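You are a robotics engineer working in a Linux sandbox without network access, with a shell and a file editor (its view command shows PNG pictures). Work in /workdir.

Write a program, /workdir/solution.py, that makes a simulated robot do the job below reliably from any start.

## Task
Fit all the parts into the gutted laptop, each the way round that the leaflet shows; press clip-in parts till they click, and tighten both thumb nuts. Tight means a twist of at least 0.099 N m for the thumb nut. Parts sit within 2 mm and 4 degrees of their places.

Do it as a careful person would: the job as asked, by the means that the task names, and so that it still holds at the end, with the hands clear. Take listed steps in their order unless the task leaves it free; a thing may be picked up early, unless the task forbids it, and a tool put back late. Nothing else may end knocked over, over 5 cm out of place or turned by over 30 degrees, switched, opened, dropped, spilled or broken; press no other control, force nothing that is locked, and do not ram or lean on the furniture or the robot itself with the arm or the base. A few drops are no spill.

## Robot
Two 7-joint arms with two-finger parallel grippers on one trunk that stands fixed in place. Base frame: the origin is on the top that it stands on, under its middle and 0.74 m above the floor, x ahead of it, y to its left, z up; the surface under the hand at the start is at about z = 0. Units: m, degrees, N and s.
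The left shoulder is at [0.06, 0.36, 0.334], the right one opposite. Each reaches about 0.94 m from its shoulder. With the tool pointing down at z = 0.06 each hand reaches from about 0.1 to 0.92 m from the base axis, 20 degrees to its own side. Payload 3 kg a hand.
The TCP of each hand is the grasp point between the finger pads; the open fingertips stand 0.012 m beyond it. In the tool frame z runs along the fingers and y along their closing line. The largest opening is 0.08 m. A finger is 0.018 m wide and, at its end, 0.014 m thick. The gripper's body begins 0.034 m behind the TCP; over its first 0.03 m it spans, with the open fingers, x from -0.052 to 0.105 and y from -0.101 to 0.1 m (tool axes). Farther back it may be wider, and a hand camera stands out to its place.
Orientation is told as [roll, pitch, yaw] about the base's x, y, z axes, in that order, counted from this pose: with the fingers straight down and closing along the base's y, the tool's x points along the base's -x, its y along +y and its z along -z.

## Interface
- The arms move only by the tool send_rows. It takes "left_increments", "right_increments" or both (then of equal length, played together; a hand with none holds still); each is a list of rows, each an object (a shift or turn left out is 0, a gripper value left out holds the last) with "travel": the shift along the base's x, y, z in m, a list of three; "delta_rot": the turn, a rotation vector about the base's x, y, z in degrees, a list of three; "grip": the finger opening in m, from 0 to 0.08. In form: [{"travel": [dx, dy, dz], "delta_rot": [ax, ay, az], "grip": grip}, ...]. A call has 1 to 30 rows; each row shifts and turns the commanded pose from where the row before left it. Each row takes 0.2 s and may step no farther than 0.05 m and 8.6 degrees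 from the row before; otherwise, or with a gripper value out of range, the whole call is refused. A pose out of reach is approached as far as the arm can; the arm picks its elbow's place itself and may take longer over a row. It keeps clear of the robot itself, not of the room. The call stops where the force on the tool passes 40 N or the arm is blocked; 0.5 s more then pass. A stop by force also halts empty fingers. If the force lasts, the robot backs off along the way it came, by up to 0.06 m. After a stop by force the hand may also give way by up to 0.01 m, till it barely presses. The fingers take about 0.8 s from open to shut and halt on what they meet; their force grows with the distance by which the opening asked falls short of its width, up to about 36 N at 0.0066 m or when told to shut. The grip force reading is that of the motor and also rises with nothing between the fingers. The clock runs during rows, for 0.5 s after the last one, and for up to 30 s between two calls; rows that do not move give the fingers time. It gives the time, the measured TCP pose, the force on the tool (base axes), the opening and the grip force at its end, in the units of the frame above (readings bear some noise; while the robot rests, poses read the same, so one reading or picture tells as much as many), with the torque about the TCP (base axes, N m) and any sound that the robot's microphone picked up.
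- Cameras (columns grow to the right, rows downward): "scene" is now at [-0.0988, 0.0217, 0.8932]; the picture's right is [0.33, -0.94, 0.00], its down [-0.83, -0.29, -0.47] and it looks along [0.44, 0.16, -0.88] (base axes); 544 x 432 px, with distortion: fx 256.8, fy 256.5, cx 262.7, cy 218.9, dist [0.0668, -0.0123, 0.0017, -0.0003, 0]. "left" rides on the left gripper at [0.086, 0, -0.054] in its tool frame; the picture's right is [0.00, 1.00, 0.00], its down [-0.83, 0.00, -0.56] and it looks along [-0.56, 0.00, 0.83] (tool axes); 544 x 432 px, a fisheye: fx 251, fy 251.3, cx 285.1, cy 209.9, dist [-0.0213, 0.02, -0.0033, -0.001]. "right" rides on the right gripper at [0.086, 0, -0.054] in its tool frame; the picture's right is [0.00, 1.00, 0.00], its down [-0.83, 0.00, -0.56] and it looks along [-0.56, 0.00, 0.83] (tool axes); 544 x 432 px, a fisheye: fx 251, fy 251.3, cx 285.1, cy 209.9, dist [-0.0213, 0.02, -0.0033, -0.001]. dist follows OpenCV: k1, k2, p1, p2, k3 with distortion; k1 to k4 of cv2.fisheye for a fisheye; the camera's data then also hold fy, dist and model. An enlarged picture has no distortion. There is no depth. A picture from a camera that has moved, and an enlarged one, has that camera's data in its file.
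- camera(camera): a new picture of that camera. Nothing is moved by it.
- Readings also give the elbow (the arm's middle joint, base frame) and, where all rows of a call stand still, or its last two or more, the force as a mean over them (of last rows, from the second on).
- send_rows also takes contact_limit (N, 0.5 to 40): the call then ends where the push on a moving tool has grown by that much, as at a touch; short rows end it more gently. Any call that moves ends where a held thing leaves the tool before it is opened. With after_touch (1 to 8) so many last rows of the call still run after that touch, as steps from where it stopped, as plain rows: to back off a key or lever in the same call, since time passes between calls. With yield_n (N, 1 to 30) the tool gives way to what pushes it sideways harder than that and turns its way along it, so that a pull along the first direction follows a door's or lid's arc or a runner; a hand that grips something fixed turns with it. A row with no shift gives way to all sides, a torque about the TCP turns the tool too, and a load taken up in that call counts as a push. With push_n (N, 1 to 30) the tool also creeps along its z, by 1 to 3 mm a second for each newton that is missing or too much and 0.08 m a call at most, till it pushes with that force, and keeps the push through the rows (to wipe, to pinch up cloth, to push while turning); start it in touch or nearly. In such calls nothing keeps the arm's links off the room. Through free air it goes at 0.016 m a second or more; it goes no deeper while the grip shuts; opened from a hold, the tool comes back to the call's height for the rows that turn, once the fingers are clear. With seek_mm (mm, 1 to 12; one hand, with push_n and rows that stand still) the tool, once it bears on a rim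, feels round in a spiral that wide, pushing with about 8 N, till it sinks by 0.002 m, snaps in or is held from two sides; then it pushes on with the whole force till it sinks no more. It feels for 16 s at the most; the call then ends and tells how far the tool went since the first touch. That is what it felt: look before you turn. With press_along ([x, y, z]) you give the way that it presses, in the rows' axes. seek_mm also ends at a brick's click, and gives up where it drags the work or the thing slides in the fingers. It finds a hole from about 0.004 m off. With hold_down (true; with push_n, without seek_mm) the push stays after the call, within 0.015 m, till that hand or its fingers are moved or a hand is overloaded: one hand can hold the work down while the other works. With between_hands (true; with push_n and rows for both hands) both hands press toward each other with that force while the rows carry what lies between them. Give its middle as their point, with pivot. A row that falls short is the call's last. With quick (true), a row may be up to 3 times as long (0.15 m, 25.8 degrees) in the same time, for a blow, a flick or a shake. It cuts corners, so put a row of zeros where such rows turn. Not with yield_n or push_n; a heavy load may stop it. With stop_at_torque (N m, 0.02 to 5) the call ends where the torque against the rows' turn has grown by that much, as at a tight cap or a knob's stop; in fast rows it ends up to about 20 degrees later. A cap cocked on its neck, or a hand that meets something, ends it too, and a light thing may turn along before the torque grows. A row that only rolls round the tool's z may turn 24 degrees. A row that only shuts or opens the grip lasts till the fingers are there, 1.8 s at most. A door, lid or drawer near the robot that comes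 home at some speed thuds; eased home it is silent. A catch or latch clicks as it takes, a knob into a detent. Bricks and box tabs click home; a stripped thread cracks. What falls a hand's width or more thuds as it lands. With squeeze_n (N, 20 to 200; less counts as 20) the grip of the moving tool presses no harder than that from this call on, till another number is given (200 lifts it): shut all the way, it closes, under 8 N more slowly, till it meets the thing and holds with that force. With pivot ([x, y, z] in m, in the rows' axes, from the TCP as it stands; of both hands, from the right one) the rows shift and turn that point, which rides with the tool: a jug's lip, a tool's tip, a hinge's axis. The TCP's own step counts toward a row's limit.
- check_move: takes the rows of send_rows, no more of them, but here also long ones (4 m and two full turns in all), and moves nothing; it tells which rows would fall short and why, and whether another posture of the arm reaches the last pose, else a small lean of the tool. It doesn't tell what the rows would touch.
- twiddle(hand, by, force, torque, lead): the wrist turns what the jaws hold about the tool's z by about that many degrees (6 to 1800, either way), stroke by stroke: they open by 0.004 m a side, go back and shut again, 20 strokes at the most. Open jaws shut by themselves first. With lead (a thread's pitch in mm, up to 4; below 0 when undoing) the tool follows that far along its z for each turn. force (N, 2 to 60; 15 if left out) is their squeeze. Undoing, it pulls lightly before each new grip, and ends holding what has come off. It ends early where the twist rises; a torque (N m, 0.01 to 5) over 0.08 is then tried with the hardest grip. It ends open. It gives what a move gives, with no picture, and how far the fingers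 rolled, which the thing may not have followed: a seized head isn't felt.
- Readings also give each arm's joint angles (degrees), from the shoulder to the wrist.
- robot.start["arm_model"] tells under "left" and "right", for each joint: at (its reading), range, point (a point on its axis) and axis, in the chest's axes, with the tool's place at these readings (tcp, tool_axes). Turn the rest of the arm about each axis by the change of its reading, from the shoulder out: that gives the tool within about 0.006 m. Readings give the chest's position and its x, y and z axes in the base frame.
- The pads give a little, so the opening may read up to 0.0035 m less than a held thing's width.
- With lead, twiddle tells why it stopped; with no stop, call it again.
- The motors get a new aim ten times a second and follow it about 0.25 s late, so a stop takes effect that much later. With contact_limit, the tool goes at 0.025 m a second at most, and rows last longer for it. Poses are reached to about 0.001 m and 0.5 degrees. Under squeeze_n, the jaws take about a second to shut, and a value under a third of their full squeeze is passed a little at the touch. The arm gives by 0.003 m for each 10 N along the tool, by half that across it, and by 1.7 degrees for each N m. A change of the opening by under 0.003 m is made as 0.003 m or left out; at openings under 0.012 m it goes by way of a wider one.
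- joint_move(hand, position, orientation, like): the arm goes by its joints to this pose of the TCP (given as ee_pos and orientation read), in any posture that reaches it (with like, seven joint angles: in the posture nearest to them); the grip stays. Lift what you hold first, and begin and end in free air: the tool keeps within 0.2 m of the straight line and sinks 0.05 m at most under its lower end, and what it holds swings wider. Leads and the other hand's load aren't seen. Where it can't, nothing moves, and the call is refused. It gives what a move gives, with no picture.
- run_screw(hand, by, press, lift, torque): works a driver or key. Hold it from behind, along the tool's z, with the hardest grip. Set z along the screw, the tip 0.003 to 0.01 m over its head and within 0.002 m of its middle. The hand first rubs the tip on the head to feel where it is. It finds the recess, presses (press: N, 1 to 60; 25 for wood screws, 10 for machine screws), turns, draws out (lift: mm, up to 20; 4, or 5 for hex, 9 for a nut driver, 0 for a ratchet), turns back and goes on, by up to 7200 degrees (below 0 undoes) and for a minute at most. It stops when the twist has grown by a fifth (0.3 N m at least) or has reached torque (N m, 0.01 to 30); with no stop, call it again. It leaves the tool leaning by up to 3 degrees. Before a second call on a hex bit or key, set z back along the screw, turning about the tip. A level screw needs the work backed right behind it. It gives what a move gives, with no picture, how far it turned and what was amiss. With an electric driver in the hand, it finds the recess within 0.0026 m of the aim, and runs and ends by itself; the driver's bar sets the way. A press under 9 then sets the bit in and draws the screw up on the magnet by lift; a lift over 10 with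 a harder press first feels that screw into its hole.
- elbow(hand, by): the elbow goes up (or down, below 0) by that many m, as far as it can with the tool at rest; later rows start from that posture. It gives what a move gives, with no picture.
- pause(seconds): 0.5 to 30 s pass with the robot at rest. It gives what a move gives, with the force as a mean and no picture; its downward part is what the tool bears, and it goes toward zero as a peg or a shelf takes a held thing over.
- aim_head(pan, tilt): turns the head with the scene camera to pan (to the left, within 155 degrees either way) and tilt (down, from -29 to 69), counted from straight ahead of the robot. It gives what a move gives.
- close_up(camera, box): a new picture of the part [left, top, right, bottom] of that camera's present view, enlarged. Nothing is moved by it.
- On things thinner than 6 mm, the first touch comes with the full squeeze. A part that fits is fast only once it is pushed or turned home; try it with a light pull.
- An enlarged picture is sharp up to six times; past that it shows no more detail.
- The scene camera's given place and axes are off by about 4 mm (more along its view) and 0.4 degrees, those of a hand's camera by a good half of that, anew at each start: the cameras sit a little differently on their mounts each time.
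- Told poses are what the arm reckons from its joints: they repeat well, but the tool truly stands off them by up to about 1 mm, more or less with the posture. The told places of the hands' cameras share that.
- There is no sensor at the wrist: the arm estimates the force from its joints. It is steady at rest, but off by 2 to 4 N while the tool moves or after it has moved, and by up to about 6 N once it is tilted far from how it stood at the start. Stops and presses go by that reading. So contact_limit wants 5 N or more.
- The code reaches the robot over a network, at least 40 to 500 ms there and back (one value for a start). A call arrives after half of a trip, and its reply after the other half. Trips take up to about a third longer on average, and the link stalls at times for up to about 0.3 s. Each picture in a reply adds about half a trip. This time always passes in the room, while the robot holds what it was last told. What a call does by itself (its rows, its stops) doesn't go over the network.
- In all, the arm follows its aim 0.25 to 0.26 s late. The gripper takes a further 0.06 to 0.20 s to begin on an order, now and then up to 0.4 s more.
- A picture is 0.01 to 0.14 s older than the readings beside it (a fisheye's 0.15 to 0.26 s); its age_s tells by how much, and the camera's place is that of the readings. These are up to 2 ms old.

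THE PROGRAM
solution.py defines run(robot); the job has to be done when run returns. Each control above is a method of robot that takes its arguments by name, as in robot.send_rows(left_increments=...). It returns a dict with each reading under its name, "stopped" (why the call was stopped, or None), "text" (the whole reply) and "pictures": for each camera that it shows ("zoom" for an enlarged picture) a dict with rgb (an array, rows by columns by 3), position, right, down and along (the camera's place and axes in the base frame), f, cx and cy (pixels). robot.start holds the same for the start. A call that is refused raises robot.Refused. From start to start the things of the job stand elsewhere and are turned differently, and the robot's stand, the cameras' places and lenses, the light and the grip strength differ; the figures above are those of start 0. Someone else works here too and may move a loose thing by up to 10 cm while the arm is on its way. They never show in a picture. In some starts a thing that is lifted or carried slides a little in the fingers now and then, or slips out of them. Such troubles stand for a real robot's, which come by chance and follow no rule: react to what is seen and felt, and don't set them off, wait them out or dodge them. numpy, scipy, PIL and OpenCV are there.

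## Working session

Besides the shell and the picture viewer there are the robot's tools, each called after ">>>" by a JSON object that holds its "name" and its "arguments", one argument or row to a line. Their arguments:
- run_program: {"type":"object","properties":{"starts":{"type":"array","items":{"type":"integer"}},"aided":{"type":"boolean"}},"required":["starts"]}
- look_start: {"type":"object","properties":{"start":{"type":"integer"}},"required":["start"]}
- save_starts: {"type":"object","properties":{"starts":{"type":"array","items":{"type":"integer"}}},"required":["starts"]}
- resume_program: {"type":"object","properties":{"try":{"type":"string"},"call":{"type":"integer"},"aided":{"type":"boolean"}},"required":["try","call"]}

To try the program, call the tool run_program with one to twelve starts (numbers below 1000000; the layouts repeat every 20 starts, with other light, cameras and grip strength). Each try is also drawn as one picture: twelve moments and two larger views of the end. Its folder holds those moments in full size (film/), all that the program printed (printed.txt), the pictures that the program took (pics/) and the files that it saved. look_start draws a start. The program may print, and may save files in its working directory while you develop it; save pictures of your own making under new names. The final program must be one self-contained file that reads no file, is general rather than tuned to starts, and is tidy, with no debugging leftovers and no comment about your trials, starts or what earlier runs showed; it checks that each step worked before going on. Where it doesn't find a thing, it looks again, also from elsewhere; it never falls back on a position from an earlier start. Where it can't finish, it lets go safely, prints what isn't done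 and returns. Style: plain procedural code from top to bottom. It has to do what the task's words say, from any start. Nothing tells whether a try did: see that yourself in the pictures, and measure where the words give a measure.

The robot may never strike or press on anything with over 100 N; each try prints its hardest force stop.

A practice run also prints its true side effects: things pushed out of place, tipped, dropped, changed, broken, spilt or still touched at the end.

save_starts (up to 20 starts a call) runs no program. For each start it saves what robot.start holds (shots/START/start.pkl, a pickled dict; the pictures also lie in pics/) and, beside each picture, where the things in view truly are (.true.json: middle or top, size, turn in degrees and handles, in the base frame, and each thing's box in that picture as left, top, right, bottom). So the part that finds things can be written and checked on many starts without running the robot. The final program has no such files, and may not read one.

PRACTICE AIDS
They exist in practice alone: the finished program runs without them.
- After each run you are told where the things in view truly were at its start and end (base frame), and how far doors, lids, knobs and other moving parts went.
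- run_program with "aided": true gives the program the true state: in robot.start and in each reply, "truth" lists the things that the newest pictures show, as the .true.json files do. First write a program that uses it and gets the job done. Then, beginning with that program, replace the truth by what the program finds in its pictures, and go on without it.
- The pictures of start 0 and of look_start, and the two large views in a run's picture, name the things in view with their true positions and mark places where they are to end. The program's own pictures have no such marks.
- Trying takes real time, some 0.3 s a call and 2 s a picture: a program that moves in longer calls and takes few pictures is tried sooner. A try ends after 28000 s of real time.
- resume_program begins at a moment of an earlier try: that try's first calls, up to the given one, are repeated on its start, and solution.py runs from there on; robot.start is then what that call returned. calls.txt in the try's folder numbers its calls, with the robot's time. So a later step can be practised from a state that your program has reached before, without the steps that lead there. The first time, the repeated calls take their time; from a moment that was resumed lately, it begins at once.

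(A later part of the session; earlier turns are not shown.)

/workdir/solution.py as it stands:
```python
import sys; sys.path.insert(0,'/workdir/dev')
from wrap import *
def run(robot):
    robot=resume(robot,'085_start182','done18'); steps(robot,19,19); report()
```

```bash
cd /workdir && sed -n 340,430p src/70_handling.py; cat dev/wrap.py | head -80; cat whole.py
```

```text
def let_go(robot, hand, room_to_open):
    load = arms[hand]["load"]
    grip(robot, hand, max(0.015, max(load["width"], load["gap"]) + 2 * room_to_open))
    arms[hand]["load"] = None
    glide(robot, hand, raised(tool_pose(hand), 0.018), pace=0.006)


def lay_down(robot, hand, tool):
    """Lower the held part till it stands, with the tool at this pose, and leave it there."""
    load = arms[hand]["load"]
    go(robot, hand, [backed(tool, CRUISE)], tool)
    glide(robot, hand, backed(tool, tool[2, 3] + 0.016), pace=0.01)
    lower(robot, hand, tool)
    seen[proper(load["kind"])].insert(0, (1, tool_pose(hand) @ load["pose"]))
    let_go(robot, hand, 4 * MM)


def roll_over(robot, hand, kind, part, hold):
    """Take a part, lean far the other way over bare table, and let it tip: a card right over, a block by a quarter."""
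    yaw, lean = heading(hold["tool"]), 80 if proper(kind) in CARDS + ("speaker",) else 46
    leaning = tips_at(0, 0, 0, yaw, lean)
    lowest = min(carry(leaning @ inv(hold["tool"]), corners(MODELS[kind]))[:, 2].min(),
                 (carry(leaning, HAND_BALLS[:, :3])[:, 2] - HAND_BALLS[:, 3]).min() - 4 * MM * (lean > 46), 0)
    release = dict(hold, tool=raised(leaning, MM - lowest))
    for place, view in clear_places(robot, hand, kind, part):
        tool = place @ release["tool"]
        hover, wrist = upright(*tool[:2, 3], CRUISE, heading(tool), 40), carry(tool, HAND_BALLS[:, :3])
        if hindrance(kind, place, release, view) < 1 and not in_laptop(wrist[wrist[:, 2] < 0.12], 0.07).any() \
                and effort(hand, tool, hover, hold["opening"]) < 2 and has_way(hand, hover, tool) \
                and (lean > 46 or best_plan(kind, [place], [(0, hand, hold)], view, 3)[1]):
            pick(robot, hand, kind, part, hold)
            go(robot, hand, [hover], tool)
            glide(robot, hand, raised(tool, 0.012), pace=0.01)
            lower(robot, hand, tool)
            seen[proper(kind)].insert(0, (1, place))
            step.update(reversed=False, rolling=tool[:3, 1])
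            let_go(robot, hand, 3 * MM)
            glide(robot, hand, hover, pace=0.01)
            return
    step["failed"].append((hand, part @ hold["tool"]))
    raise Trouble(f"there is no room to turn the {kind} over")


def come_down(robot, kind, pose, holds):
    """Bring a hand's shut fingertips just over their place in the handiest of these holds: (hand, the tool's pose)."""
    _, hand, _, hold = best_plan(kind, [pose], for_either_hand(holds))
    if not hand:
        raise Trouble(f"no hand can touch the {kind}")
    tool = pose @ hold["tool"]
    step["failed"].append((hand, tool))
    go(robot, hand, [backed(tool, CRUISE)], tool)
    grip(robot, hand, 0)
    glide(robot, hand, backed(tool, tool[2, 3] + 0.014), pace=0.015)
    lower(robot, hand, backed(tool, tool[2, 3] + 6 * MM), 4 * MM)
    return hand, tool


def press(robot, kind, place, clicked=False):
    """Press a part in its place; tell whether it is home, as a clip-in part is only once it has clicked."""
    hand, tool = come_down(robot, kind, laptop["pose"] @ place, touches(kind, LEANS[:4]))
    rest = force(hand)
    lower(robot, hand, raised(tool, -2.5 * MM), steer=False)
    gap = push(robot, hand, rest, 32 if kind in CLIP_IN else 12, step["heard"]) - tool[2, 3]
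    glide(robot, hand, backed(tool, tool[2, 3] + 0.02), pace=0.01)
    return gap < 1.5 * MM if kind not in CLIP_IN else snapped(step["heard"]) or clicked and gap < MM


def elbow_room(points):
    """How far the nearest of these points is from the room's things, the arms' feet and the table's edge."""
    feet = np.array([arms[hand]["points"][0, :2] for hand in HANDS])
    return min(room_gap(points).min(), norm(points[:, None, :2] - feet, axis=2).min() - 0.09,
               points[:, 0].min() - room["front"])


def crowding(points):
    """How badly a part with these corners is hemmed in."""
    return -elbow_room(points) - elbow_room(points.mean(0, keepdims=True)) + 0.1 * in_laptop(points, 0.01).any()


def draw_out(robot, kind, part):
    """Bear on a part that cannot be gripped where it lies and draw it toward the open table."""
    hand, tool = come_down(robot, kind, part, touches(kind, LEANS, (0, 25, -25)))
    rim, shifts = carry(part, corners(MODELS[kind])), [turn(z=way) @ (0.05, 0, 0) for way in range(0, 360, 20)]
    lower(robot, hand, raised(tool, -2.5 * MM), steer=False)
    for shift in sorted(shifts, key=lambda s: crowding(rim + s) + abs(part[0, 3] + s[0] - 0.38) / 3)[:9]:
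        joints = solve(hand, frame(shift) @ tool, posture(hand))
        if joints is not None and clearance(hand, joints, arms[other(hand)]["resting"]) > -4 * MM \
                and min(hand_gap(frame(share * shift) @ tool, 0) for share in (0.2, 0.5, 1)) > 0:
            send(robot, hand, rows_to(hand, frame(shift) @ tool_pose(hand), 3 * MM), push_n=10, press_along=[0, 0, -1])
            break
    send(robot, hand, [{"travel": [0, 0, 6 * MM]}] * 3)
import sys,time,pickle,traceback
sys.path.insert(0,'/workdir/dev')
import numpy as np, cv2
import main as m
np.set_printoptions(suppress=True,linewidth=200,legacy='1.25')
LOG=open('log.txt','w',buffering=1); T0=time.time(); N=dict(pic=0,call=0)
def log(*a): print('%4d %5.0f'%(N['call'],time.time()-T0),*a,file=LOG)
def ps(p):
    e=m.Rotation.from_matrix(p[:3,:3]).as_euler('xyz',degrees=True); return '(%.2f %.2f %.2f | %.2f %.2f %.2f)'%(*(p[:3,3]*1e3),*e)
class Proxy:
    def __init__(s,r): s._r=r; s.start=r.start; s.Refused=r.Refused
    def __getattr__(s,name):
        f=getattr(s._r,name)
        def call(**k):
            N['call']+=1
            try: r=f(**k)
            except s.Refused as e: log(name,'REFUSED',e); N['call']-=1; raise
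            if name in('camera','close_up','aim_head','check_move'): return r
            h=k.get('hand') or ('left' if 'left_increments' in k else 'right')
            opt={a:b for a,b in k.items() if 'increments' not in a and a not in('hand','position','orientation','like')}
            dq=np.abs(np.array(k['like'])-r[h+'_joint angles']).max().round() if 'like' in k else ''
            extra=[l for l in r['text'].split('\n') if not l.startswith(('left_','right_','time_s','chest','head pan','stopped in')) and 'joints allow' not in l]
            rows=k.get(h+'_increments')
            if rows: dq=np.round(np.sum([x.get('travel',[0,0,0]) for x in rows],0)*1e3,1).tolist(),np.round(np.sum([x.get('delta_rot',[0,0,0]) for x in rows],0),1).tolist()
            log(name[:4],h[0],opt or '',dq,'t',r['time_s'],'(%.1f %.1f %.1f)'%tuple(np.array(r[h+'_ee_pos'])*1e3),r[h+'_orientation'],'F',r[h+'_contact_force'],'gap',r[h+'_finger_gap'],'gf',r[h+'_gripper_force'],'STOP %s'%r['stopped'] if r['stopped'] else '',' / '.join(extra)[:400])
            return r
        return call
def pack(v):
    d={k:x for k,x in v.items() if k not in('rgb','hidden','maps')}
    d['jpg']=cv2.imencode('.jpg',np.clip(v['rgb'][...,::-1]*0.85,0,255).astype(np.uint8),[1,96,cv2.IMWRITE_JPEG_SAMPLING_FACTOR,cv2.IMWRITE_JPEG_SAMPLING_FACTOR_444])[1]; d['hid']=cv2.imencode('.png',v['hidden'])[1]; return d
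_pic=m.picture_of
def pic(robot,hand,point,reach):
    v=_pic(robot,hand,point,reach); v['n']=N['pic']; N['pic']+=1; v['hand']=hand; v['tool']=m.tool_pose(hand)
    pickle.dump(pack(v),open('v_%03d.pkl'%v['n'],'wb')); log('picture',v['n'],hand,np.round(point,3),reach); return v
m.picture_of=pic
def save(tag):
    room={k:v for k,v in m.room.items() if k!='views'}; room['seen']=m.seen; room['step']=m.step
    pickle.dump((room,m.arms,{k:v for k,v in m.now.items() if k!='pictures'},dict(m.laptop,model=m.MODELS['laptop']),N['call']),open('ck_%s.pkl'%tag,'wb')); log('CHECKPOINT',tag,'call',N['call'])
def load(path,robot):
    from state import restore
    N['call']=restore(path); m.now.update(robot.start)
    for h in m.HANDS: m.arms[h]['parked']=m.arms[h]['parked'] and abs(m.posture(h)-m.REST).max()<20
def trace(name,show):
    f=getattr(m,name)
    def g(*a,**k):
        t=time.time()
        try: r=f(*a,**k)
        except m.Trouble as e: log('<'+name,'TROUBLE',e); raise
        log('<'+name,'%.1fs'%(time.time()-t),show(a,r)); return r
    setattr(m,name,g)
def trace2(name,show):
    f=getattr(m,name)
    def g(*a,**k):
        t=time.time(); r=f(*a,**k)
        if sys._getframe(1).f_code.co_name!='clear_place': log('<'+name,'%.1fs'%(time.time()-t),show(a,r))
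        return r
    setattr(m,name,g)
def sd(c): 
    s=np.sqrt(np.diag(c)); return '±(%.2f %.2f %.2f | %.2f %.2f %.2f)'%(*(s[:3]*1e3),*np.degrees(s[3:]))
_fit=m.fit
def fit(model,guess,spread,view,reach):
    r=_fit(model,guess,spread,view,reach)
    if sys._getframe(1).f_code.co_name not in('outline_fit','calibrate','true_mount'):
        log('   fit',sys._getframe(1).f_code.co_name,'v',view.get('n'),ps(r[0]),'d',ps(m.inv(guess)@r[0]),sd(r[1]),'share %.2f'%r[2])
    return r
m.fit=fit
trace('locate',lambda a,r:(r[0],ps(r[1])))
trace('calibrate',lambda a,r:(a[1],ps(m.arms[a[1]]['mount']),ps(m.laptop['pose'])))
trace2('best_plan',lambda a,r:(round(r[0],1),r[1],round(m.heading(r[2])),ps(r[3]['tool']),r[3].get('exact'),round(r[3]['opening']*1e3)) if r[1] else None)
trace('clear_place',lambda a,r:r is not None and ps(r))
trace('pick',lambda a,r:ps(m.arms[a[1]]['load']['pose']@a[4]['tool']))
trace('set_in',lambda a,r:round(r*1e3,1))
trace('press',lambda a,r:r)
trace('push',lambda a,r:round(r*1e3,1))
trace('come_down',lambda a,r:(r[0],ps(r[1])))
trace('draw_out',lambda a,r:'')
trace('slide_laptop',lambda a,r:np.round(m.laptop['slid'],3))
trace('find_laptop',lambda a,r:ps(m.laptop['pose']))
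trace('tighten_again',lambda a,r:r)
trace('lay_down',lambda a,r:'')
import sys; sys.path.insert(0,'/workdir/dev')
from wrap import *
def run(robot): whole(robot)
```

```bash
cd /workdir && cp -r src src_087 && cp dev/main.py solution.py && python -c "import ast;ast.parse(open('solution.py').read())"
```

```text
(no output)
```

>>> {"name": "run_program", "arguments": {
  "starts": [188,189,190,191,195,196,197,199,200,202,203,205]
}}

```text
start 188: the program ran to its end; ended at 2915 s after 1704 calls; force stops 0; side effects: none; picture: runs/087_start188/film.png
truly, at the start (base frame, m): gutted laptop middle [0.295, 0.211, 0.009], turned -89.0 degrees; main board middle [0.306, 0.665, 0.016], turned -155.0 degrees; heat sink middle [0.372, 0.48, 0.009], turned -80.0 degrees; cooling fan middle [0.363, 0.619, 0.005], turned -75.0 degrees; port board middle [0.448, -0.158, 0.005], turned 58.0 degrees; laptop speaker middle [0.474, -0.062, 0.005], turned 118.0 degrees; laptop speaker middle [0.111, 0.123, 0.005], turned 19.0 degrees; processor middle [0.207, -0.132, 0.015], turned -91.0 degrees; ram module middle [0.202, -0.058, 0.016], turned -91.0 degrees; ram module middle [0.264, -0.059, 0.016], turned -91.0 degrees; solid state stick middle [0.265, -0.157, 0.016], turned -91.0 degrees; wifi card middle [0.207, -0.192, 0.016], turned -91.0 degrees; coin cell middle [0.26, -0.229, 0.016], turned -91.0 degrees; thumb nut middle [0.559, 0.042, 0.005], turned 111.0 degrees; thumb nut middle [0.05, -0.225, 0.005], turned 12.0 degrees; charging jack middle [0.397, -0.039, 0.006], turned -176.0 degrees
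truly, at the end (base frame, m): gutted laptop middle [0.338, 0.216, 0.009], turned -90.0 degrees; main board middle [0.371, 0.184, 0.022], turned -90.0 degrees; heat sink middle [0.396, 0.302, 0.019], turned -90.0 degrees; cooling fan middle [0.392, 0.339, 0.015], turned -90.0 degrees; port board middle [0.333, 0.353, 0.017], turned -89.0 degrees; laptop speaker middle [0.269, 0.364, 0.015], turned 90.0 degrees; laptop speaker middle [0.267, 0.069, 0.015], turned 90.0 degrees; ram module middle [0.347, 0.146, 0.02], turned -90.0 degrees; ram module middle [0.397, 0.146, 0.02], turned -90.0 degrees; solid state stick middle [0.332, 0.241, 0.02], turned -90.0 degrees; wifi card middle [0.399, 0.095, 0.02], turned -90.0 degrees; coin cell middle [0.349, 0.095, 0.02], turned -90.0 degrees; thumb nut middle [0.358, 0.252, 0.028], turned -176.0 degrees; charging jack middle [0.409, 0.058, 0.016], turned -91.0 degrees; hinge cover middle [0.443, 0.159, 0.015], turned -91.0 degrees; hinge cover middle [0.443, 0.273, 0.015], turned -90.0 degrees

start 189: the program ran to its end; ended at 3060 s after 1760 calls; force stops 3, the hardest at 40 N; side effects: none; picture: runs/087_start189/film.png
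truly, at the start (base frame, m): gutted laptop middle [0.318, 0.51, 0.009], turned -89.0 degrees; main board middle [0.148, 0.834, 0.016], turned -16.0 degrees; heat sink middle [0.411, 0.814, 0.009], turned -100.0 degrees; cooling fan middle [0.228, 0.99, 0.005], turned -127.0 degrees; port board middle [0.524, 0.022, 0.005], turned -128.0 degrees; laptop speaker middle [0.489, 0.323, 0.005], turned -77.0 degrees; laptop speaker middle [0.367, -0.025, 0.005], turned 92.0 degrees; processor middle [0.228, 0.169, 0.015], turned -95.0 degrees; ram module middle [0.229, 0.243, 0.016], turned -95.0 degrees; ram module middle [0.291, 0.238, 0.016], turned -95.0 degrees; solid state stick middle [0.284, 0.14, 0.016], turned -95.0 degrees; wifi card middle [0.223, 0.109, 0.016], turned -95.0 degrees; coin cell middle [0.274, 0.069, 0.016], turned -95.0 degrees; thumb nut middle [0.443, 0.152, 0.005], turned 83.0 degrees; charging jack middle [0.439, 0.212, 0.006], turned -140.0 degrees; hinge cover middle [0.378, 0.047, 0.005], turned -20.0 degrees
truly, at the end (base frame, m): gutted laptop middle [0.353, 0.515, 0.009], turned -89.0 degrees; main board middle [0.388, 0.483, 0.022], turned -89.0 degrees; heat sink middle [0.41, 0.602, 0.019], turned -89.0 degrees; cooling fan middle [0.406, 0.638, 0.015], turned -89.0 degrees; port board middle [0.346, 0.652, 0.017], turned -90.0 degrees; laptop speaker middle [0.285, 0.365, 0.015], turned 90.0 degrees; laptop speaker middle [0.281, 0.662, 0.015], turned -90.0 degrees; processor middle [0.403, 0.551, 0.019], turned -90.0 degrees; ram module middle [0.364, 0.445, 0.02], turned -89.0 degrees; ram module middle [0.414, 0.446, 0.02], turned -89.0 degrees; solid state stick middle [0.348, 0.539, 0.02], turned -90.0 degrees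; wifi card middle [0.417, 0.395, 0.02], turned -89.0 degrees; coin cell middle [0.367, 0.394, 0.02], turned 125.0 degrees; thumb nut middle [0.373, 0.551, 0.028], turned 67.0 degrees; charging jack middle [0.427, 0.357, 0.016], turned -89.0 degrees; hinge cover middle [0.459, 0.459, 0.015], turned 91.0 degrees
Trouble: the right hand has no clear way to its aim.
Trouble: the right hand has no clear way to its aim.
Trouble: the right hand has no clear way to its aim.
Trouble: the coin cell has slid too far in the fingers.

start 190: the program ran to its end; ended at 3367 s after 1794 calls; force stops 1, the hardest at 40 N; side effects: none; picture: runs/087_start190/film.png
truly, at the start (base frame, m): gutted laptop middle [0.289, 0.047, 0.009], turned -90.0 degrees; main board middle [0.291, 0.545, 0.016], turned -40.0 degrees; heat sink middle [0.351, 0.315, 0.009], turned -81.0 degrees; cooling fan middle [0.345, 0.482, 0.005], turned -81.0 degrees; port board middle [0.453, -0.299, 0.005], turned 17.0 degrees; laptop speaker middle [0.353, -0.449, 0.005], turned -113.0 degrees; laptop speaker middle [0.45, -0.199, 0.005], turned 46.0 degrees; processor middle [0.204, -0.274, 0.015], turned -88.0 degrees; ram module middle [0.195, -0.2, 0.016], turned -88.0 degrees; ram module middle [0.257, -0.198, 0.016], turned -88.0 degrees; solid state stick middle [0.263, -0.295, 0.016], turned -88.0 degrees; wifi card middle [0.207, -0.334, 0.016], turned -88.0 degrees; coin cell middle [0.262, -0.368, 0.016], turned -88.0 degrees; thumb nut middle [0.101, 0.027, 0.005], turned 97.0 degrees; charging jack middle [0.134, -0.081, 0.006], turned -49.0 degrees; hinge cover middle [0.074, -0.219, 0.005], turned -47.0 degrees
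truly, at the end (base frame, m): gutted laptop middle [0.289, 0.047, 0.009], turned -90.0 degrees; main board middle [0.323, 0.015, 0.022], turned -90.0 degrees; heat sink middle [0.346, 0.134, 0.019], turned -90.0 degrees; cooling fan middle [0.342, 0.17, 0.015], turned -90.0 degrees; port board middle [0.282, 0.184, 0.017], turned -90.0 degrees; laptop speaker middle [0.219, 0.194, 0.015], turned -90.0 degrees; laptop speaker middle [0.22, -0.101, 0.015], turned 90.0 degrees; processor middle [0.339, 0.083, 0.019], turned -90.0 degrees; ram module middle [0.299, -0.023, 0.02], turned -90.0 degrees; ram module middle [0.349, -0.023, 0.02], turned -90.0 degrees; solid state stick middle [0.283, 0.071, 0.02], turned -90.0 degrees; wifi card middle [0.352, -0.074, 0.02], turned -90.0 degrees; coin cell middle [0.302, -0.074, 0.02], turned 61.0 degrees; charging jack middle [0.362, -0.111, 0.016], turned -90.0 degrees; hinge cover middle [0.394, 0.105, 0.015], turned -90.0 degrees; hinge cover middle [0.395, -0.009, 0.015], turned -90.0 degrees
Trouble: the coin cell has slid too far in the fingers.

start 191: the program ran to its end; ended at 2780 s after 1732 calls; force stops 0; side effects: none; picture: runs/087_start191/film.png
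truly, at the start (base frame, m): gutted laptop middle [0.335, 0.31, 0.009], turned -90.0 degrees; main board middle [0.202, 0.652, 0.018], turned 3.0 degrees; heat sink middle [0.423, 0.573, 0.009], turned -83.0 degrees; cooling fan middle [0.449, 0.794, 0.005], turned 94.0 degrees; port board middle [0.096, 0.172, 0.005], turned -97.0 degrees; laptop speaker middle [0.593, -0.04, 0.005], turned 76.0 degrees; laptop speaker middle [0.385, -0.147, 0.005], turned 75.0 degrees; processor middle [0.247, -0.039, 0.015], turned -87.0 degrees; ram module middle [0.237, 0.034, 0.016], turned -87.0 degrees; ram module middle [0.299, 0.038, 0.016], turned -87.0 degrees; solid state stick middle [0.307, -0.06, 0.016], turned -87.0 degrees; wifi card middle [0.251, -0.099, 0.016], turned -87.0 degrees; coin cell middle [0.307, -0.132, 0.016], turned -87.0 degrees; thumb nut middle [0.159, 0.049, 0.005], turned -178.0 degrees; thumb nut middle [0.19, 0.289, 0.005], turned 145.0 degrees; charging jack middle [0.45, 0.04, 0.006], turned 113.0 degrees
truly, at the end (base frame, m): gutted laptop middle [0.336, 0.312, 0.009], turned -90.0 degrees; main board middle [0.37, 0.28, 0.022], turned -90.0 degrees; heat sink middle [0.393, 0.399, 0.019], turned -90.0 degrees; cooling fan middle [0.389, 0.436, 0.015], turned -90.0 degrees; port board middle [0.329, 0.449, 0.017], turned -90.0 degrees; laptop speaker middle [0.267, 0.163, 0.015], turned 90.0 degrees; laptop speaker middle [0.265, 0.46, 0.015], turned -90.0 degrees; processor middle [0.386, 0.349, 0.019], turned -90.0 degrees; ram module middle [0.346, 0.242, 0.02], turned -90.0 degrees; ram module middle [0.396, 0.243, 0.02], turned -90.0 degrees; solid state stick middle [0.33, 0.336, 0.02], turned -90.0 degrees; wifi card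 middle [0.399, 0.192, 0.02], turned -90.0 degrees; coin cell middle [0.349, 0.191, 0.02], turned -84.0 degrees; thumb nut middle [0.356, 0.348, 0.028], turned 167.0 degrees; thumb nut middle [0.416, 0.349, 0.028], turned -141.0 degrees; charging jack middle [0.408, 0.154, 0.016], turned -90.0 degrees
Trouble: the left arm was stopped: stopped (left hand): the held thing left the tool; the commanded pose is now the measured one.

start 195: the program ran to its end; ended at 3182 s after 1902 calls; force stops 1, the hardest at 40 N; side effects: none; picture: runs/087_start195/film.png
truly, at the start (base frame, m): gutted laptop middle [0.282, 0.206, 0.009], turned -91.0 degrees; main board middle [0.275, 0.706, 0.015], turned 146.0 degrees; heat sink middle [0.331, 0.481, 0.009], turned -95.0 degrees; cooling fan middle [0.378, 0.695, 0.005], turned 7.0 degrees; port board middle [0.303, -0.131, 0.005], turned -106.0 degrees; laptop speaker middle [0.463, -0.188, 0.005], turned -49.0 degrees; laptop speaker middle [0.337, -0.037, 0.005], turned 159.0 degrees; processor middle [0.148, -0.118, 0.015], turned -92.0 degrees; ram module middle [0.144, -0.044, 0.016], turned -92.0 degrees; ram module middle [0.206, -0.045, 0.016], turned -92.0 degrees; solid state stick middle [0.205, -0.143, 0.016], turned -92.0 degrees; wifi card middle [0.146, -0.178, 0.016], turned -92.0 degrees; coin cell middle [0.199, -0.215, 0.016], turned -92.0 degrees; thumb nut middle [0.512, -0.096, 0.005], turned -5.0 degrees; hinge cover middle [0.403, -0.151, 0.005], turned 105.0 degrees; hinge cover middle [0.29, -0.267, 0.005], turned -138.0 degrees
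truly, at the end (base frame, m): gutted laptop middle [0.283, 0.208, 0.009], turned -91.0 degrees; main board middle [0.316, 0.176, 0.022], turned -91.0 degrees; heat sink middle [0.343, 0.294, 0.019], turned -92.0 degrees; cooling fan middle [0.339, 0.33, 0.015], turned -91.0 degrees; port board middle [0.28, 0.345, 0.017], turned -91.0 degrees; laptop speaker middle [0.211, 0.061, 0.015], turned -91.0 degrees; laptop speaker middle [0.215, 0.357, 0.015], turned -91.0 degrees; ram module middle [0.292, 0.138, 0.02], turned -91.0 degrees; ram module middle [0.342, 0.137, 0.02], turned -91.0 degrees; solid state stick middle [0.277, 0.232, 0.02], turned -91.0 degrees; wifi card middle [0.343, 0.086, 0.02], turned -90.0 degrees; thumb nut middle [0.303, 0.244, 0.028], turned 125.0 degrees; hinge cover middle [0.387, 0.149, 0.015], turned 89.0 degrees; hinge cover middle [0.389, 0.263, 0.015], turned -91.0 degrees; slim hard disk middle [0.212, 0.124, 0.014], turned -91.0 degrees; flat battery pack middle [0.214, 0.253, 0.015], turned -91.0 degrees
Trouble: the left hand does not get into the narrow place.
Trouble: the charging jack is not where it was.

start 196: the program ran to its end; ended at 3315 s after 1935 calls; force stops 0; side effects: none; picture: runs/087_start196/film.png
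truly, at the start (base frame, m): gutted laptop middle [0.281, 0.275, 0.009], turned -90.0 degrees; heat sink middle [0.376, 0.536, 0.009], turned -98.0 degrees; cooling fan middle [0.392, 0.67, 0.005], turned -107.0 degrees; port board middle [0.574, 0.107, 0.005], turned 119.0 degrees; laptop speaker middle [0.357, -0.143, 0.005], turned 106.0 degrees; laptop speaker middle [0.331, -0.246, 0.005], turned 89.0 degrees; processor middle [0.23, -0.036, 0.015], turned -91.0 degrees; ram module middle [0.225, 0.038, 0.016], turned -91.0 degrees; ram module middle [0.287, 0.036, 0.016], turned -91.0 degrees; solid state stick middle [0.287, -0.062, 0.016], turned -91.0 degrees; wifi card middle [0.228, -0.096, 0.016], turned -91.0 degrees; coin cell middle [0.281, -0.134, 0.016], turned -91.0 degrees; thumb nut middle [0.118, -0.117, 0.005], turned -22.0 degrees; thumb nut middle [0.389, 0.012, 0.005], turned -90.0 degrees; charging jack middle [0.373, -0.084, 0.006], turned 120.0 degrees; hinge cover middle [0.162, -0.021, 0.005], turned 67.0 degrees
truly, at the end (base frame, m): gutted laptop middle [0.321, 0.279, 0.009], turned -92.0 degrees; main board middle [0.354, 0.246, 0.022], turned -92.0 degrees; heat sink middle [0.381, 0.363, 0.019], turned -91.0 degrees; cooling fan middle [0.378, 0.4, 0.015], turned -92.0 degrees; port board middle [0.319, 0.416, 0.017], turned -90.0 degrees; laptop speaker middle [0.247, 0.132, 0.015], turned 88.0 degrees; laptop speaker middle [0.255, 0.428, 0.015], turned 88.0 degrees; ram module middle [0.329, 0.208, 0.02], turned -92.0 degrees; ram module middle [0.379, 0.207, 0.02], turned -92.0 degrees; solid state stick middle [0.315, 0.303, 0.02], turned -91.0 degrees; wifi card middle [0.379, 0.156, 0.02], turned -92.0 degrees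; coin cell middle [0.33, 0.157, 0.02], turned -99.0 degrees; thumb nut middle [0.342, 0.314, 0.028], turned 83.0 degrees; thumb nut middle [0.402, 0.312, 0.028], turned -108.0 degrees; charging jack middle [0.389, 0.119, 0.016], turned -91.0 degrees; hinge cover middle [0.425, 0.219, 0.015], turned 88.0 degrees
Looking all over the table for the thumb nut.
Trouble: the right arm was stopped: stopped (right hand): the held thing left the tool; the commanded pose is now the measured one.
Trouble: the left hand has no clear way to its aim.

start 197: the program ran to its end; ended at 2688 s after 1711 calls; force stops 1, the hardest at 40 N; side effects: none; picture: runs/087_start197/film.png
truly, at the start (base frame, m): gutted laptop middle [0.325, 0.42, 0.009], turned -90.0 degrees; main board middle [0.207, 0.735, 0.018], turned -158.0 degrees; heat sink middle [0.438, 0.689, 0.009], turned -106.0 degrees; cooling fan middle [0.403, 0.876, 0.005], turned 6.0 degrees; port board middle [0.052, 0.166, 0.005], turned -114.0 degrees; laptop speaker middle [0.486, 0.099, 0.005], turned -89.0 degrees; laptop speaker middle [0.138, 0.267, 0.005], turned 4.0 degrees; processor middle [0.249, 0.088, 0.015], turned -90.0 degrees; ram module middle [0.243, 0.162, 0.016], turned -90.0 degrees; ram module middle [0.305, 0.162, 0.016], turned -90.0 degrees; solid state stick middle [0.307, 0.064, 0.016], turned -90.0 degrees; wifi card middle [0.249, 0.028, 0.016], turned -90.0 degrees; coin cell middle [0.303, -0.008, 0.016], turned -90.0 degrees; thumb nut middle [0.506, 0.046, 0.005], turned -42.0 degrees; thumb nut middle [0.539, 0.193, 0.005], turned -80.0 degrees; charging jack middle [0.467, 0.199, 0.006], turned -108.0 degrees
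truly, at the end (base frame, m): gutted laptop middle [0.365, 0.423, 0.009], turned -90.0 degrees; main board middle [0.398, 0.392, 0.022], turned -90.0 degrees; heat sink middle [0.423, 0.51, 0.019], turned -91.0 degrees; cooling fan middle [0.419, 0.546, 0.015], turned -90.0 degrees; port board middle [0.359, 0.561, 0.017], turned -89.0 degrees; laptop speaker middle [0.294, 0.275, 0.015], turned -90.0 degrees; laptop speaker middle [0.295, 0.571, 0.015], turned 90.0 degrees; processor middle [0.415, 0.459, 0.019], turned -91.0 degrees; ram module middle [0.374, 0.354, 0.02], turned -90.0 degrees; ram module middle [0.424, 0.353, 0.02], turned -90.0 degrees; solid state stick middle [0.359, 0.448, 0.02], turned -90.0 degrees; wifi card middle [0.426, 0.302, 0.02], turned -90.0 degrees; coin cell middle [0.376, 0.303, 0.02], turned -90.0 degrees; thumb nut middle [0.385, 0.46, 0.028], turned -55.0 degrees; thumb nut middle [0.445, 0.459, 0.028], turned -95.0 degrees; charging jack middle [0.436, 0.265, 0.016], turned -90.0 degrees

start 199: the program ran to its end; ended at 3057 s after 1665 calls; force stops 1, the hardest at 40 N; side effects: none; picture: runs/087_start199/film.png
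truly, at the start (base frame, m): gutted laptop middle [0.317, 0.313, 0.009], turned -87.0 degrees; main board middle [0.369, 0.779, 0.016], turned -81.0 degrees; heat sink middle [0.41, 0.585, 0.009], turned -90.0 degrees; cooling fan middle [0.379, 0.709, 0.005], turned -85.0 degrees; port board middle [0.523, -0.006, 0.005], turned 98.0 degrees; laptop speaker middle [0.448, -0.124, 0.005], turned 98.0 degrees; laptop speaker middle [0.652, 0.039, 0.005], turned 109.0 degrees; processor middle [0.249, -0.012, 0.015], turned -90.0 degrees; ram module middle [0.243, 0.062, 0.016], turned -90.0 degrees; ram module middle [0.305, 0.062, 0.016], turned -90.0 degrees; solid state stick middle [0.307, -0.036, 0.016], turned -90.0 degrees; wifi card middle [0.249, -0.072, 0.016], turned -90.0 degrees; coin cell middle [0.303, -0.108, 0.016], turned -90.0 degrees; thumb nut middle [0.593, 0.147, 0.005], turned 99.0 degrees; thumb nut middle [0.48, 0.418, 0.005], turned 172.0 degrees; charging jack middle [0.46, -0.045, 0.006], turned -100.0 degrees
truly, at the end (base frame, m): gutted laptop middle [0.355, 0.315, 0.009], turned -89.0 degrees; main board middle [0.39, 0.283, 0.022], turned -89.0 degrees; heat sink middle [0.412, 0.402, 0.019], turned -89.0 degrees; cooling fan middle [0.407, 0.439, 0.015], turned -89.0 degrees; port board middle [0.346, 0.452, 0.017], turned -87.0 degrees; laptop speaker middle [0.283, 0.462, 0.015], turned -89.0 degrees; laptop speaker middle [0.288, 0.165, 0.015], turned -89.0 degrees; ram module middle [0.367, 0.245, 0.02], turned -89.0 degrees; ram module middle [0.417, 0.246, 0.02], turned -89.0 degrees; solid state stick middle [0.349, 0.338, 0.02], turned -89.0 degrees; wifi card middle [0.42, 0.195, 0.02], turned -89.0 degrees;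 coin cell middle [0.37, 0.194, 0.02], turned -89.0 degrees; thumb nut middle [0.375, 0.351, 0.028], turned 10.0 degrees; thumb nut middle [0.435, 0.352, 0.028], turned 160.0 degrees; charging jack middle [0.43, 0.158, 0.016], turned -89.0 degrees; hinge cover middle [0.461, 0.26, 0.015], turned -89.0 degrees
Trouble: the thumb nut is not where it was.

start 200: the program ran to its end; ended at 3103 s after 1667 calls; force stops 0; side effects: none; picture: runs/087_start200/film.png
truly, at the start (base frame, m): gutted laptop middle [0.338, 0.308, 0.009], turned -85.0 degrees; main board middle [0.189, 0.72, 0.018], turned 116.0 degrees; heat sink middle [0.376, 0.605, 0.009], turned -77.0 degrees; cooling fan middle [0.371, 0.789, 0.005], turned -166.0 degrees; port board middle [0.431, -0.2, 0.005], turned 54.0 degrees; laptop speaker middle [0.427, -0.115, 0.005], turned -104.0 degrees; laptop speaker middle [0.459, -0.012, 0.005], turned -17.0 degrees; processor middle [0.27, -0.03, 0.015], turned -93.0 degrees; ram module middle [0.267, 0.044, 0.016], turned -93.0 degrees; ram module middle [0.329, 0.041, 0.016], turned -93.0 degrees; solid state stick middle [0.327, -0.057, 0.016], turned -93.0 degrees; wifi card middle [0.267, -0.09, 0.016], turned -93.0 degrees; coin cell middle [0.319, -0.129, 0.016], turned -93.0 degrees; thumb nut middle [0.195, -0.165, 0.005], turned 28.0 degrees; thumb nut middle [0.185, -0.056, 0.005], turned -23.0 degrees; charging jack middle [0.451, 0.104, 0.006], turned 8.0 degrees
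truly, at the end (base frame, m): gutted laptop middle [0.338, 0.309, 0.009], turned -85.0 degrees; main board middle [0.374, 0.28, 0.022], turned -85.0 degrees; heat sink middle [0.388, 0.4, 0.019], turned -85.0 degrees; cooling fan middle [0.381, 0.436, 0.015], turned -85.0 degrees; port board middle [0.321, 0.446, 0.017], turned -85.0 degrees; laptop speaker middle [0.256, 0.451, 0.015], turned 95.0 degrees; laptop speaker middle [0.28, 0.156, 0.015], turned -86.0 degrees; ram module middle [0.353, 0.24, 0.02], turned -85.0 degrees; ram module middle [0.403, 0.245, 0.02], turned -85.0 degrees; solid state stick middle [0.33, 0.333, 0.02], turned -85.0 degrees; wifi card middle [0.409, 0.194, 0.02], turned -85.0 degrees; coin cell middle [0.359, 0.19, 0.02], turned -89.0 degrees; charging jack middle [0.423, 0.158, 0.016], turned -85.0 degrees; hinge cover middle [0.447, 0.261, 0.015], turned 95.0 degrees; hinge cover middle [0.438, 0.375, 0.015], turned 95.0 degrees; slim hard disk middle [0.275, 0.219, 0.014], turned -85.0 degrees
Trouble: the port board is not where it was.
Trouble: the left hand was stopped: stopped in row 5 (left hand): the held thing left the tool; the commanded pose is now the measured one.

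start 202: the program ran to its end; ended at 3052 s after 1836 calls; force stops 0; side effects: none; picture: runs/087_start202/film.png
truly, at the start (base frame, m): gutted laptop middle [0.315, 0.211, 0.009], turned -88.0 degrees; main board middle [0.353, 0.708, 0.017], turned 1.0 degrees; heat sink middle [0.418, 0.508, 0.009], turned -125.0 degrees; port board middle [0.65, -0.04, 0.005], turned 178.0 degrees; laptop speaker middle [0.658, -0.127, 0.005], turned 117.0 degrees; laptop speaker middle [0.503, 0.011, 0.005], turned 105.0 degrees; processor middle [0.247, -0.118, 0.015], turned -91.0 degrees; ram module middle [0.243, -0.044, 0.016], turned -91.0 degrees; ram module middle [0.305, -0.046, 0.016], turned -91.0 degrees; solid state stick middle [0.305, -0.144, 0.016], turned -91.0 degrees; wifi card middle [0.246, -0.178, 0.016], turned -91.0 degrees; coin cell middle [0.299, -0.216, 0.016], turned -91.0 degrees; thumb nut middle [0.513, 0.163, 0.005], turned -116.0 degrees; charging jack middle [0.18, -0.006, 0.006], turned 133.0 degrees; hinge cover middle [0.407, -0.112, 0.005], turned 74.0 degrees; hinge cover middle [0.392, -0.023, 0.005], turned 111.0 degrees
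truly, at the end (base frame, m): gutted laptop middle [0.356, 0.216, 0.009], turned -89.0 degrees; main board middle [0.39, 0.184, 0.022], turned -89.0 degrees; heat sink middle [0.411, 0.303, 0.019], turned -89.0 degrees; cooling fan middle [0.408, 0.339, 0.015], turned -89.0 degrees; port board middle [0.348, 0.353, 0.017], turned -88.0 degrees; laptop speaker middle [0.288, 0.067, 0.015], turned -89.0 degrees; laptop speaker middle [0.284, 0.363, 0.015], turned 90.0 degrees; ram module middle [0.367, 0.146, 0.02], turned -89.0 degrees; ram module middle [0.417, 0.146, 0.02], turned -89.0 degrees; solid state stick middle [0.349, 0.24, 0.02], turned -89.0 degrees; wifi card middle [0.419, 0.095, 0.02], turned -89.0 degrees; thumb nut middle [0.435, 0.253, 0.028], turned -41.0 degrees; hinge cover middle [0.462, 0.16, 0.015], turned 91.0 degrees; hinge cover middle [0.46, 0.274, 0.015], turned 91.0 degrees; slim hard disk middle [0.287, 0.13, 0.014], turned -89.0 degrees; flat battery pack middle [0.286, 0.259, 0.015], turned -89.0 degrees

start 203: the program ran to its end; ended at 3143 s after 1763 calls; force stops 1, the hardest at 40 N; side effects: none; picture: runs/087_start203/film.png
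truly, at the start (base frame, m): gutted laptop middle [0.314, 0.307, 0.009], turned -84.0 degrees; main board middle [0.37, 0.798, 0.015], turned -62.0 degrees; heat sink middle [0.399, 0.591, 0.009], turned -76.0 degrees; cooling fan middle [0.395, 0.715, 0.005], turned -86.0 degrees; port board middle [0.189, -0.179, 0.005], turned -180.0 degrees; laptop speaker middle [0.672, 0.173, 0.005], turned 44.0 degrees; laptop speaker middle [0.474, -0.061, 0.005], turned -111.0 degrees; processor middle [0.252, -0.027, 0.015], turned -89.0 degrees; ram module middle [0.245, 0.047, 0.016], turned -89.0 degrees; ram module middle [0.307, 0.048, 0.016], turned -89.0 degrees; solid state stick middle [0.31, -0.05, 0.016], turned -89.0 degrees; wifi card middle [0.253, -0.087, 0.016], turned -89.0 degrees; coin cell middle [0.307, -0.122, 0.016], turned -89.0 degrees; thumb nut middle [0.564, 0.029, 0.005], turned 115.0 degrees; thumb nut middle [0.391, -0.169, 0.005], turned 146.0 degrees; charging jack middle [0.525, 0.044, 0.006], turned -143.0 degrees
truly, at the end (base frame, m): gutted laptop middle [0.35, 0.311, 0.009], turned -86.0 degrees; main board middle [0.386, 0.281, 0.022], turned -86.0 degrees; heat sink middle [0.402, 0.4, 0.019], turned -86.0 degrees; cooling fan middle [0.396, 0.437, 0.015], turned -87.0 degrees; port board middle [0.335, 0.448, 0.017], turned -85.0 degrees; laptop speaker middle [0.29, 0.159, 0.015], turned 93.0 degrees; laptop speaker middle [0.271, 0.455, 0.015], turned 94.0 degrees; processor middle [0.398, 0.35, 0.019], turned -86.0 degrees; ram module middle [0.364, 0.241, 0.02], turned -86.0 degrees; ram module middle [0.414, 0.245, 0.02], turned -86.0 degrees; solid state stick middle [0.342, 0.334, 0.02], turned -86.0 degrees;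 wifi card middle [0.419, 0.194, 0.02], turned -88.0 degrees; coin cell middle [0.369, 0.191, 0.02], turned -85.0 degrees; thumb nut middle [0.368, 0.348, 0.028], turned -170.0 degrees; thumb nut middle [0.427, 0.352, 0.028], turned -135.0 degrees; charging jack middle [0.432, 0.158, 0.016], turned -86.0 degrees

start 205: the program ran to its end; ended at 3196 s after 1693 calls; force stops 1, the hardest at 40 N; side effects: none; picture: runs/087_start205/film.png
truly, at the start (base frame, m): gutted laptop middle [0.359, 0.303, 0.009], turned -89.0 degrees; main board middle [0.269, 0.786, 0.009], turned -8.0 degrees; heat sink middle [0.412, 0.62, 0.009], turned -107.0 degrees; cooling fan middle [0.449, 0.77, 0.005], turned 24.0 degrees; port board middle [0.503, -0.081, 0.005], turned 82.0 degrees; laptop speaker middle [0.569, 0.282, 0.005], turned -109.0 degrees; laptop speaker middle [0.459, -0.183, 0.005], turned 147.0 degrees; processor middle [0.251, -0.015, 0.015], turned -94.0 degrees; ram module middle [0.25, 0.06, 0.016], turned -94.0 degrees; ram module middle [0.312, 0.056, 0.016], turned -94.0 degrees; solid state stick middle [0.308, -0.042, 0.016], turned -94.0 degrees; wifi card middle [0.248, -0.075, 0.016], turned -94.0 degrees; coin cell middle [0.299, -0.114, 0.016], turned -94.0 degrees; thumb nut middle [0.171, 0.015, 0.005], turned -130.0 degrees; charging jack middle [0.273, -0.175, 0.006], turned 55.0 degrees; hinge cover middle [0.089, 0.133, 0.005], turned -48.0 degrees
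truly, at the end (base frame, m): gutted laptop middle [0.359, 0.304, 0.009], turned -89.0 degrees; main board middle [0.394, 0.272, 0.022], turned -89.0 degrees; heat sink middle [0.415, 0.391, 0.019], turned -89.0 degrees; cooling fan middle [0.411, 0.427, 0.015], turned -89.0 degrees; port board middle [0.351, 0.441, 0.017], turned -89.0 degrees; laptop speaker middle [0.291, 0.154, 0.015], turned 91.0 degrees; laptop speaker middle [0.287, 0.45, 0.015], turned 91.0 degrees; processor middle [0.409, 0.34, 0.019], turned -89.0 degrees; ram module middle [0.37, 0.234, 0.02], turned -89.0 degrees; ram module middle [0.42, 0.235, 0.02], turned -89.0 degrees; solid state stick middle [0.353, 0.328, 0.02], turned -89.0 degrees; wifi card middle [0.423, 0.184, 0.02], turned -89.0 degrees; coin cell middle [0.373, 0.183, 0.02], turned -93.0 degrees; thumb nut middle [0.439, 0.341, 0.028], turned 60.0 degrees; charging jack middle [0.433, 0.147, 0.016], turned -89.0 degrees; hinge cover middle [0.465, 0.248, 0.015], turned -89.0 degrees
```

```bash
cd /workdir && ls runs/087_start188 && cat dev/t_ends.py && cat dev/t_last.py && for d in runs/087_start*; do echo == $d; cat $d/printed.txt | head -20; done
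```

```text
calls.txt
film
film.png
pics
printed.txt
solution.py
import re, sys, numpy as np
SE={"main board":[(32,34)],"processor":[(-36,50)],"solid state stick":[(-24,-6)],"wifi card":[(121,62)],"ram module":[(70,60),(70,10)],"coin cell":[(121,12)],"cooling fan":[(-123,54)],"port board":[(-137,-6)],"heat sink":[(-36-50.4,50+8.2)],"thumb nut":[(-36,80),(-36,20)],"hinge cover":[(-57,105),(57,105)],"charging jack":[(158,72)],"slim hard disk":[(85,-70)],"flat battery pack":[(-44,-70)],"laptop speaker":[(-148,-70),(148,-70)]}
for line in open(sys.argv[1]):
    tag,rest=line.split(":",1)
    T=[(m[1].strip(),np.array(eval(m[2]))*1000,float(m[3])) for m in re.finditer(r"([a-z ]+?) middle (\[.*?\]), turned (-?[\d.]+)",rest)]
    lap=T[0]; best=None
    for d in np.linspace(-.5,.5,21):
      for ox in np.linspace(-.5,.5,5):
       for oy in np.linspace(-.5,.5,5):
        a=np.radians(lap[2]+d); R=np.array([[np.cos(a),-np.sin(a)],[np.sin(a),np.cos(a)]])
        E=[min(np.linalg.norm(R.T@(p[:2]-lap[1][:2]-(ox,oy))-s) for s in SE[n]) for n,p,t in T[1:]]
        if best is None or sum(e*e for e in E)<best[0]: best=(sum(e*e for e in E),E)
    E=best[1]; i=int(np.argmax(E))
    A=[abs((t-lap[2]+90*k)%(180*k)-90*k) for n,p,t in T[1:] if n not in("coin cell","thumb nut") for k in [1 if n in("hinge cover","laptop speaker") else 2]]
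    print(tag,"worst %.1f mm (%s), worst turn %.0f deg, slid"%(E[i],T[i+1][0],max(A)), "not listed:",sorted(n for n in SE if sum(t[0]==n for t in T)<len(SE[n])))
import sys,glob,os,cv2,numpy as np
runs=sorted(glob.glob('/workdir/runs/%s_start*'%sys.argv[1])); k=int(sys.argv[2])
W,H=400,330; o=np.zeros((H*3,W*4,3),np.uint8)
for i,r in enumerate(runs):
    fs=sorted(glob.glob(r+'/pics/*.png'),key=lambda f:int(os.path.basename(f).split('_')[0]))
    im=cv2.imread(fs[-k]); s=min(W/im.shape[1],H/im.shape[0]); im=cv2.resize(im,None,fx=s,fy=s,interpolation=cv2.INTER_AREA)[:H,:W]
    cv2.putText(im,r[-3:]+' '+os.path.basename(fs[-k])[:-4],(4,16),0,0.55,(0,255,255),2)
    o[i//4*H:i//4*H+im.shape[0],i%4*W:i%4*W+im.shape[1]]=im
cv2.imwrite('/workdir/o.png',o)
== runs/087_start188
== runs/087_start189
Trouble: the right hand has no clear way to its aim.
Trouble: the right hand has no clear way to its aim.
Trouble: the right hand has no clear way to its aim.
Trouble: the coin cell has slid too far in the fingers.
== runs/087_start190
Trouble: the coin cell has slid too far in the fingers.
== runs/087_start191
Trouble: the left arm was stopped: stopped (left hand): the held thing left the tool; the commanded pose is now the measured one.
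== runs/087_start195
Trouble: the left hand does not get into the narrow place.
Trouble: the charging jack is not where it was.
== runs/087_start196
Looking all over the table for the thumb nut.
Trouble: the right arm was stopped: stopped (right hand): the held thing left the tool; the commanded pose is now the measured one.
Trouble: the left hand has no clear way to its aim.
== runs/087_start197
== runs/087_start199
Trouble: the thumb nut is not where it was.
== runs/087_start200
Trouble: the port board is not where it was.
Trouble: the left hand was stopped: stopped in row 5 (left hand): the held thing left the tool; the commanded pose is now the measured one.
== runs/087_start202
== runs/087_start203
== runs/087_start205
```

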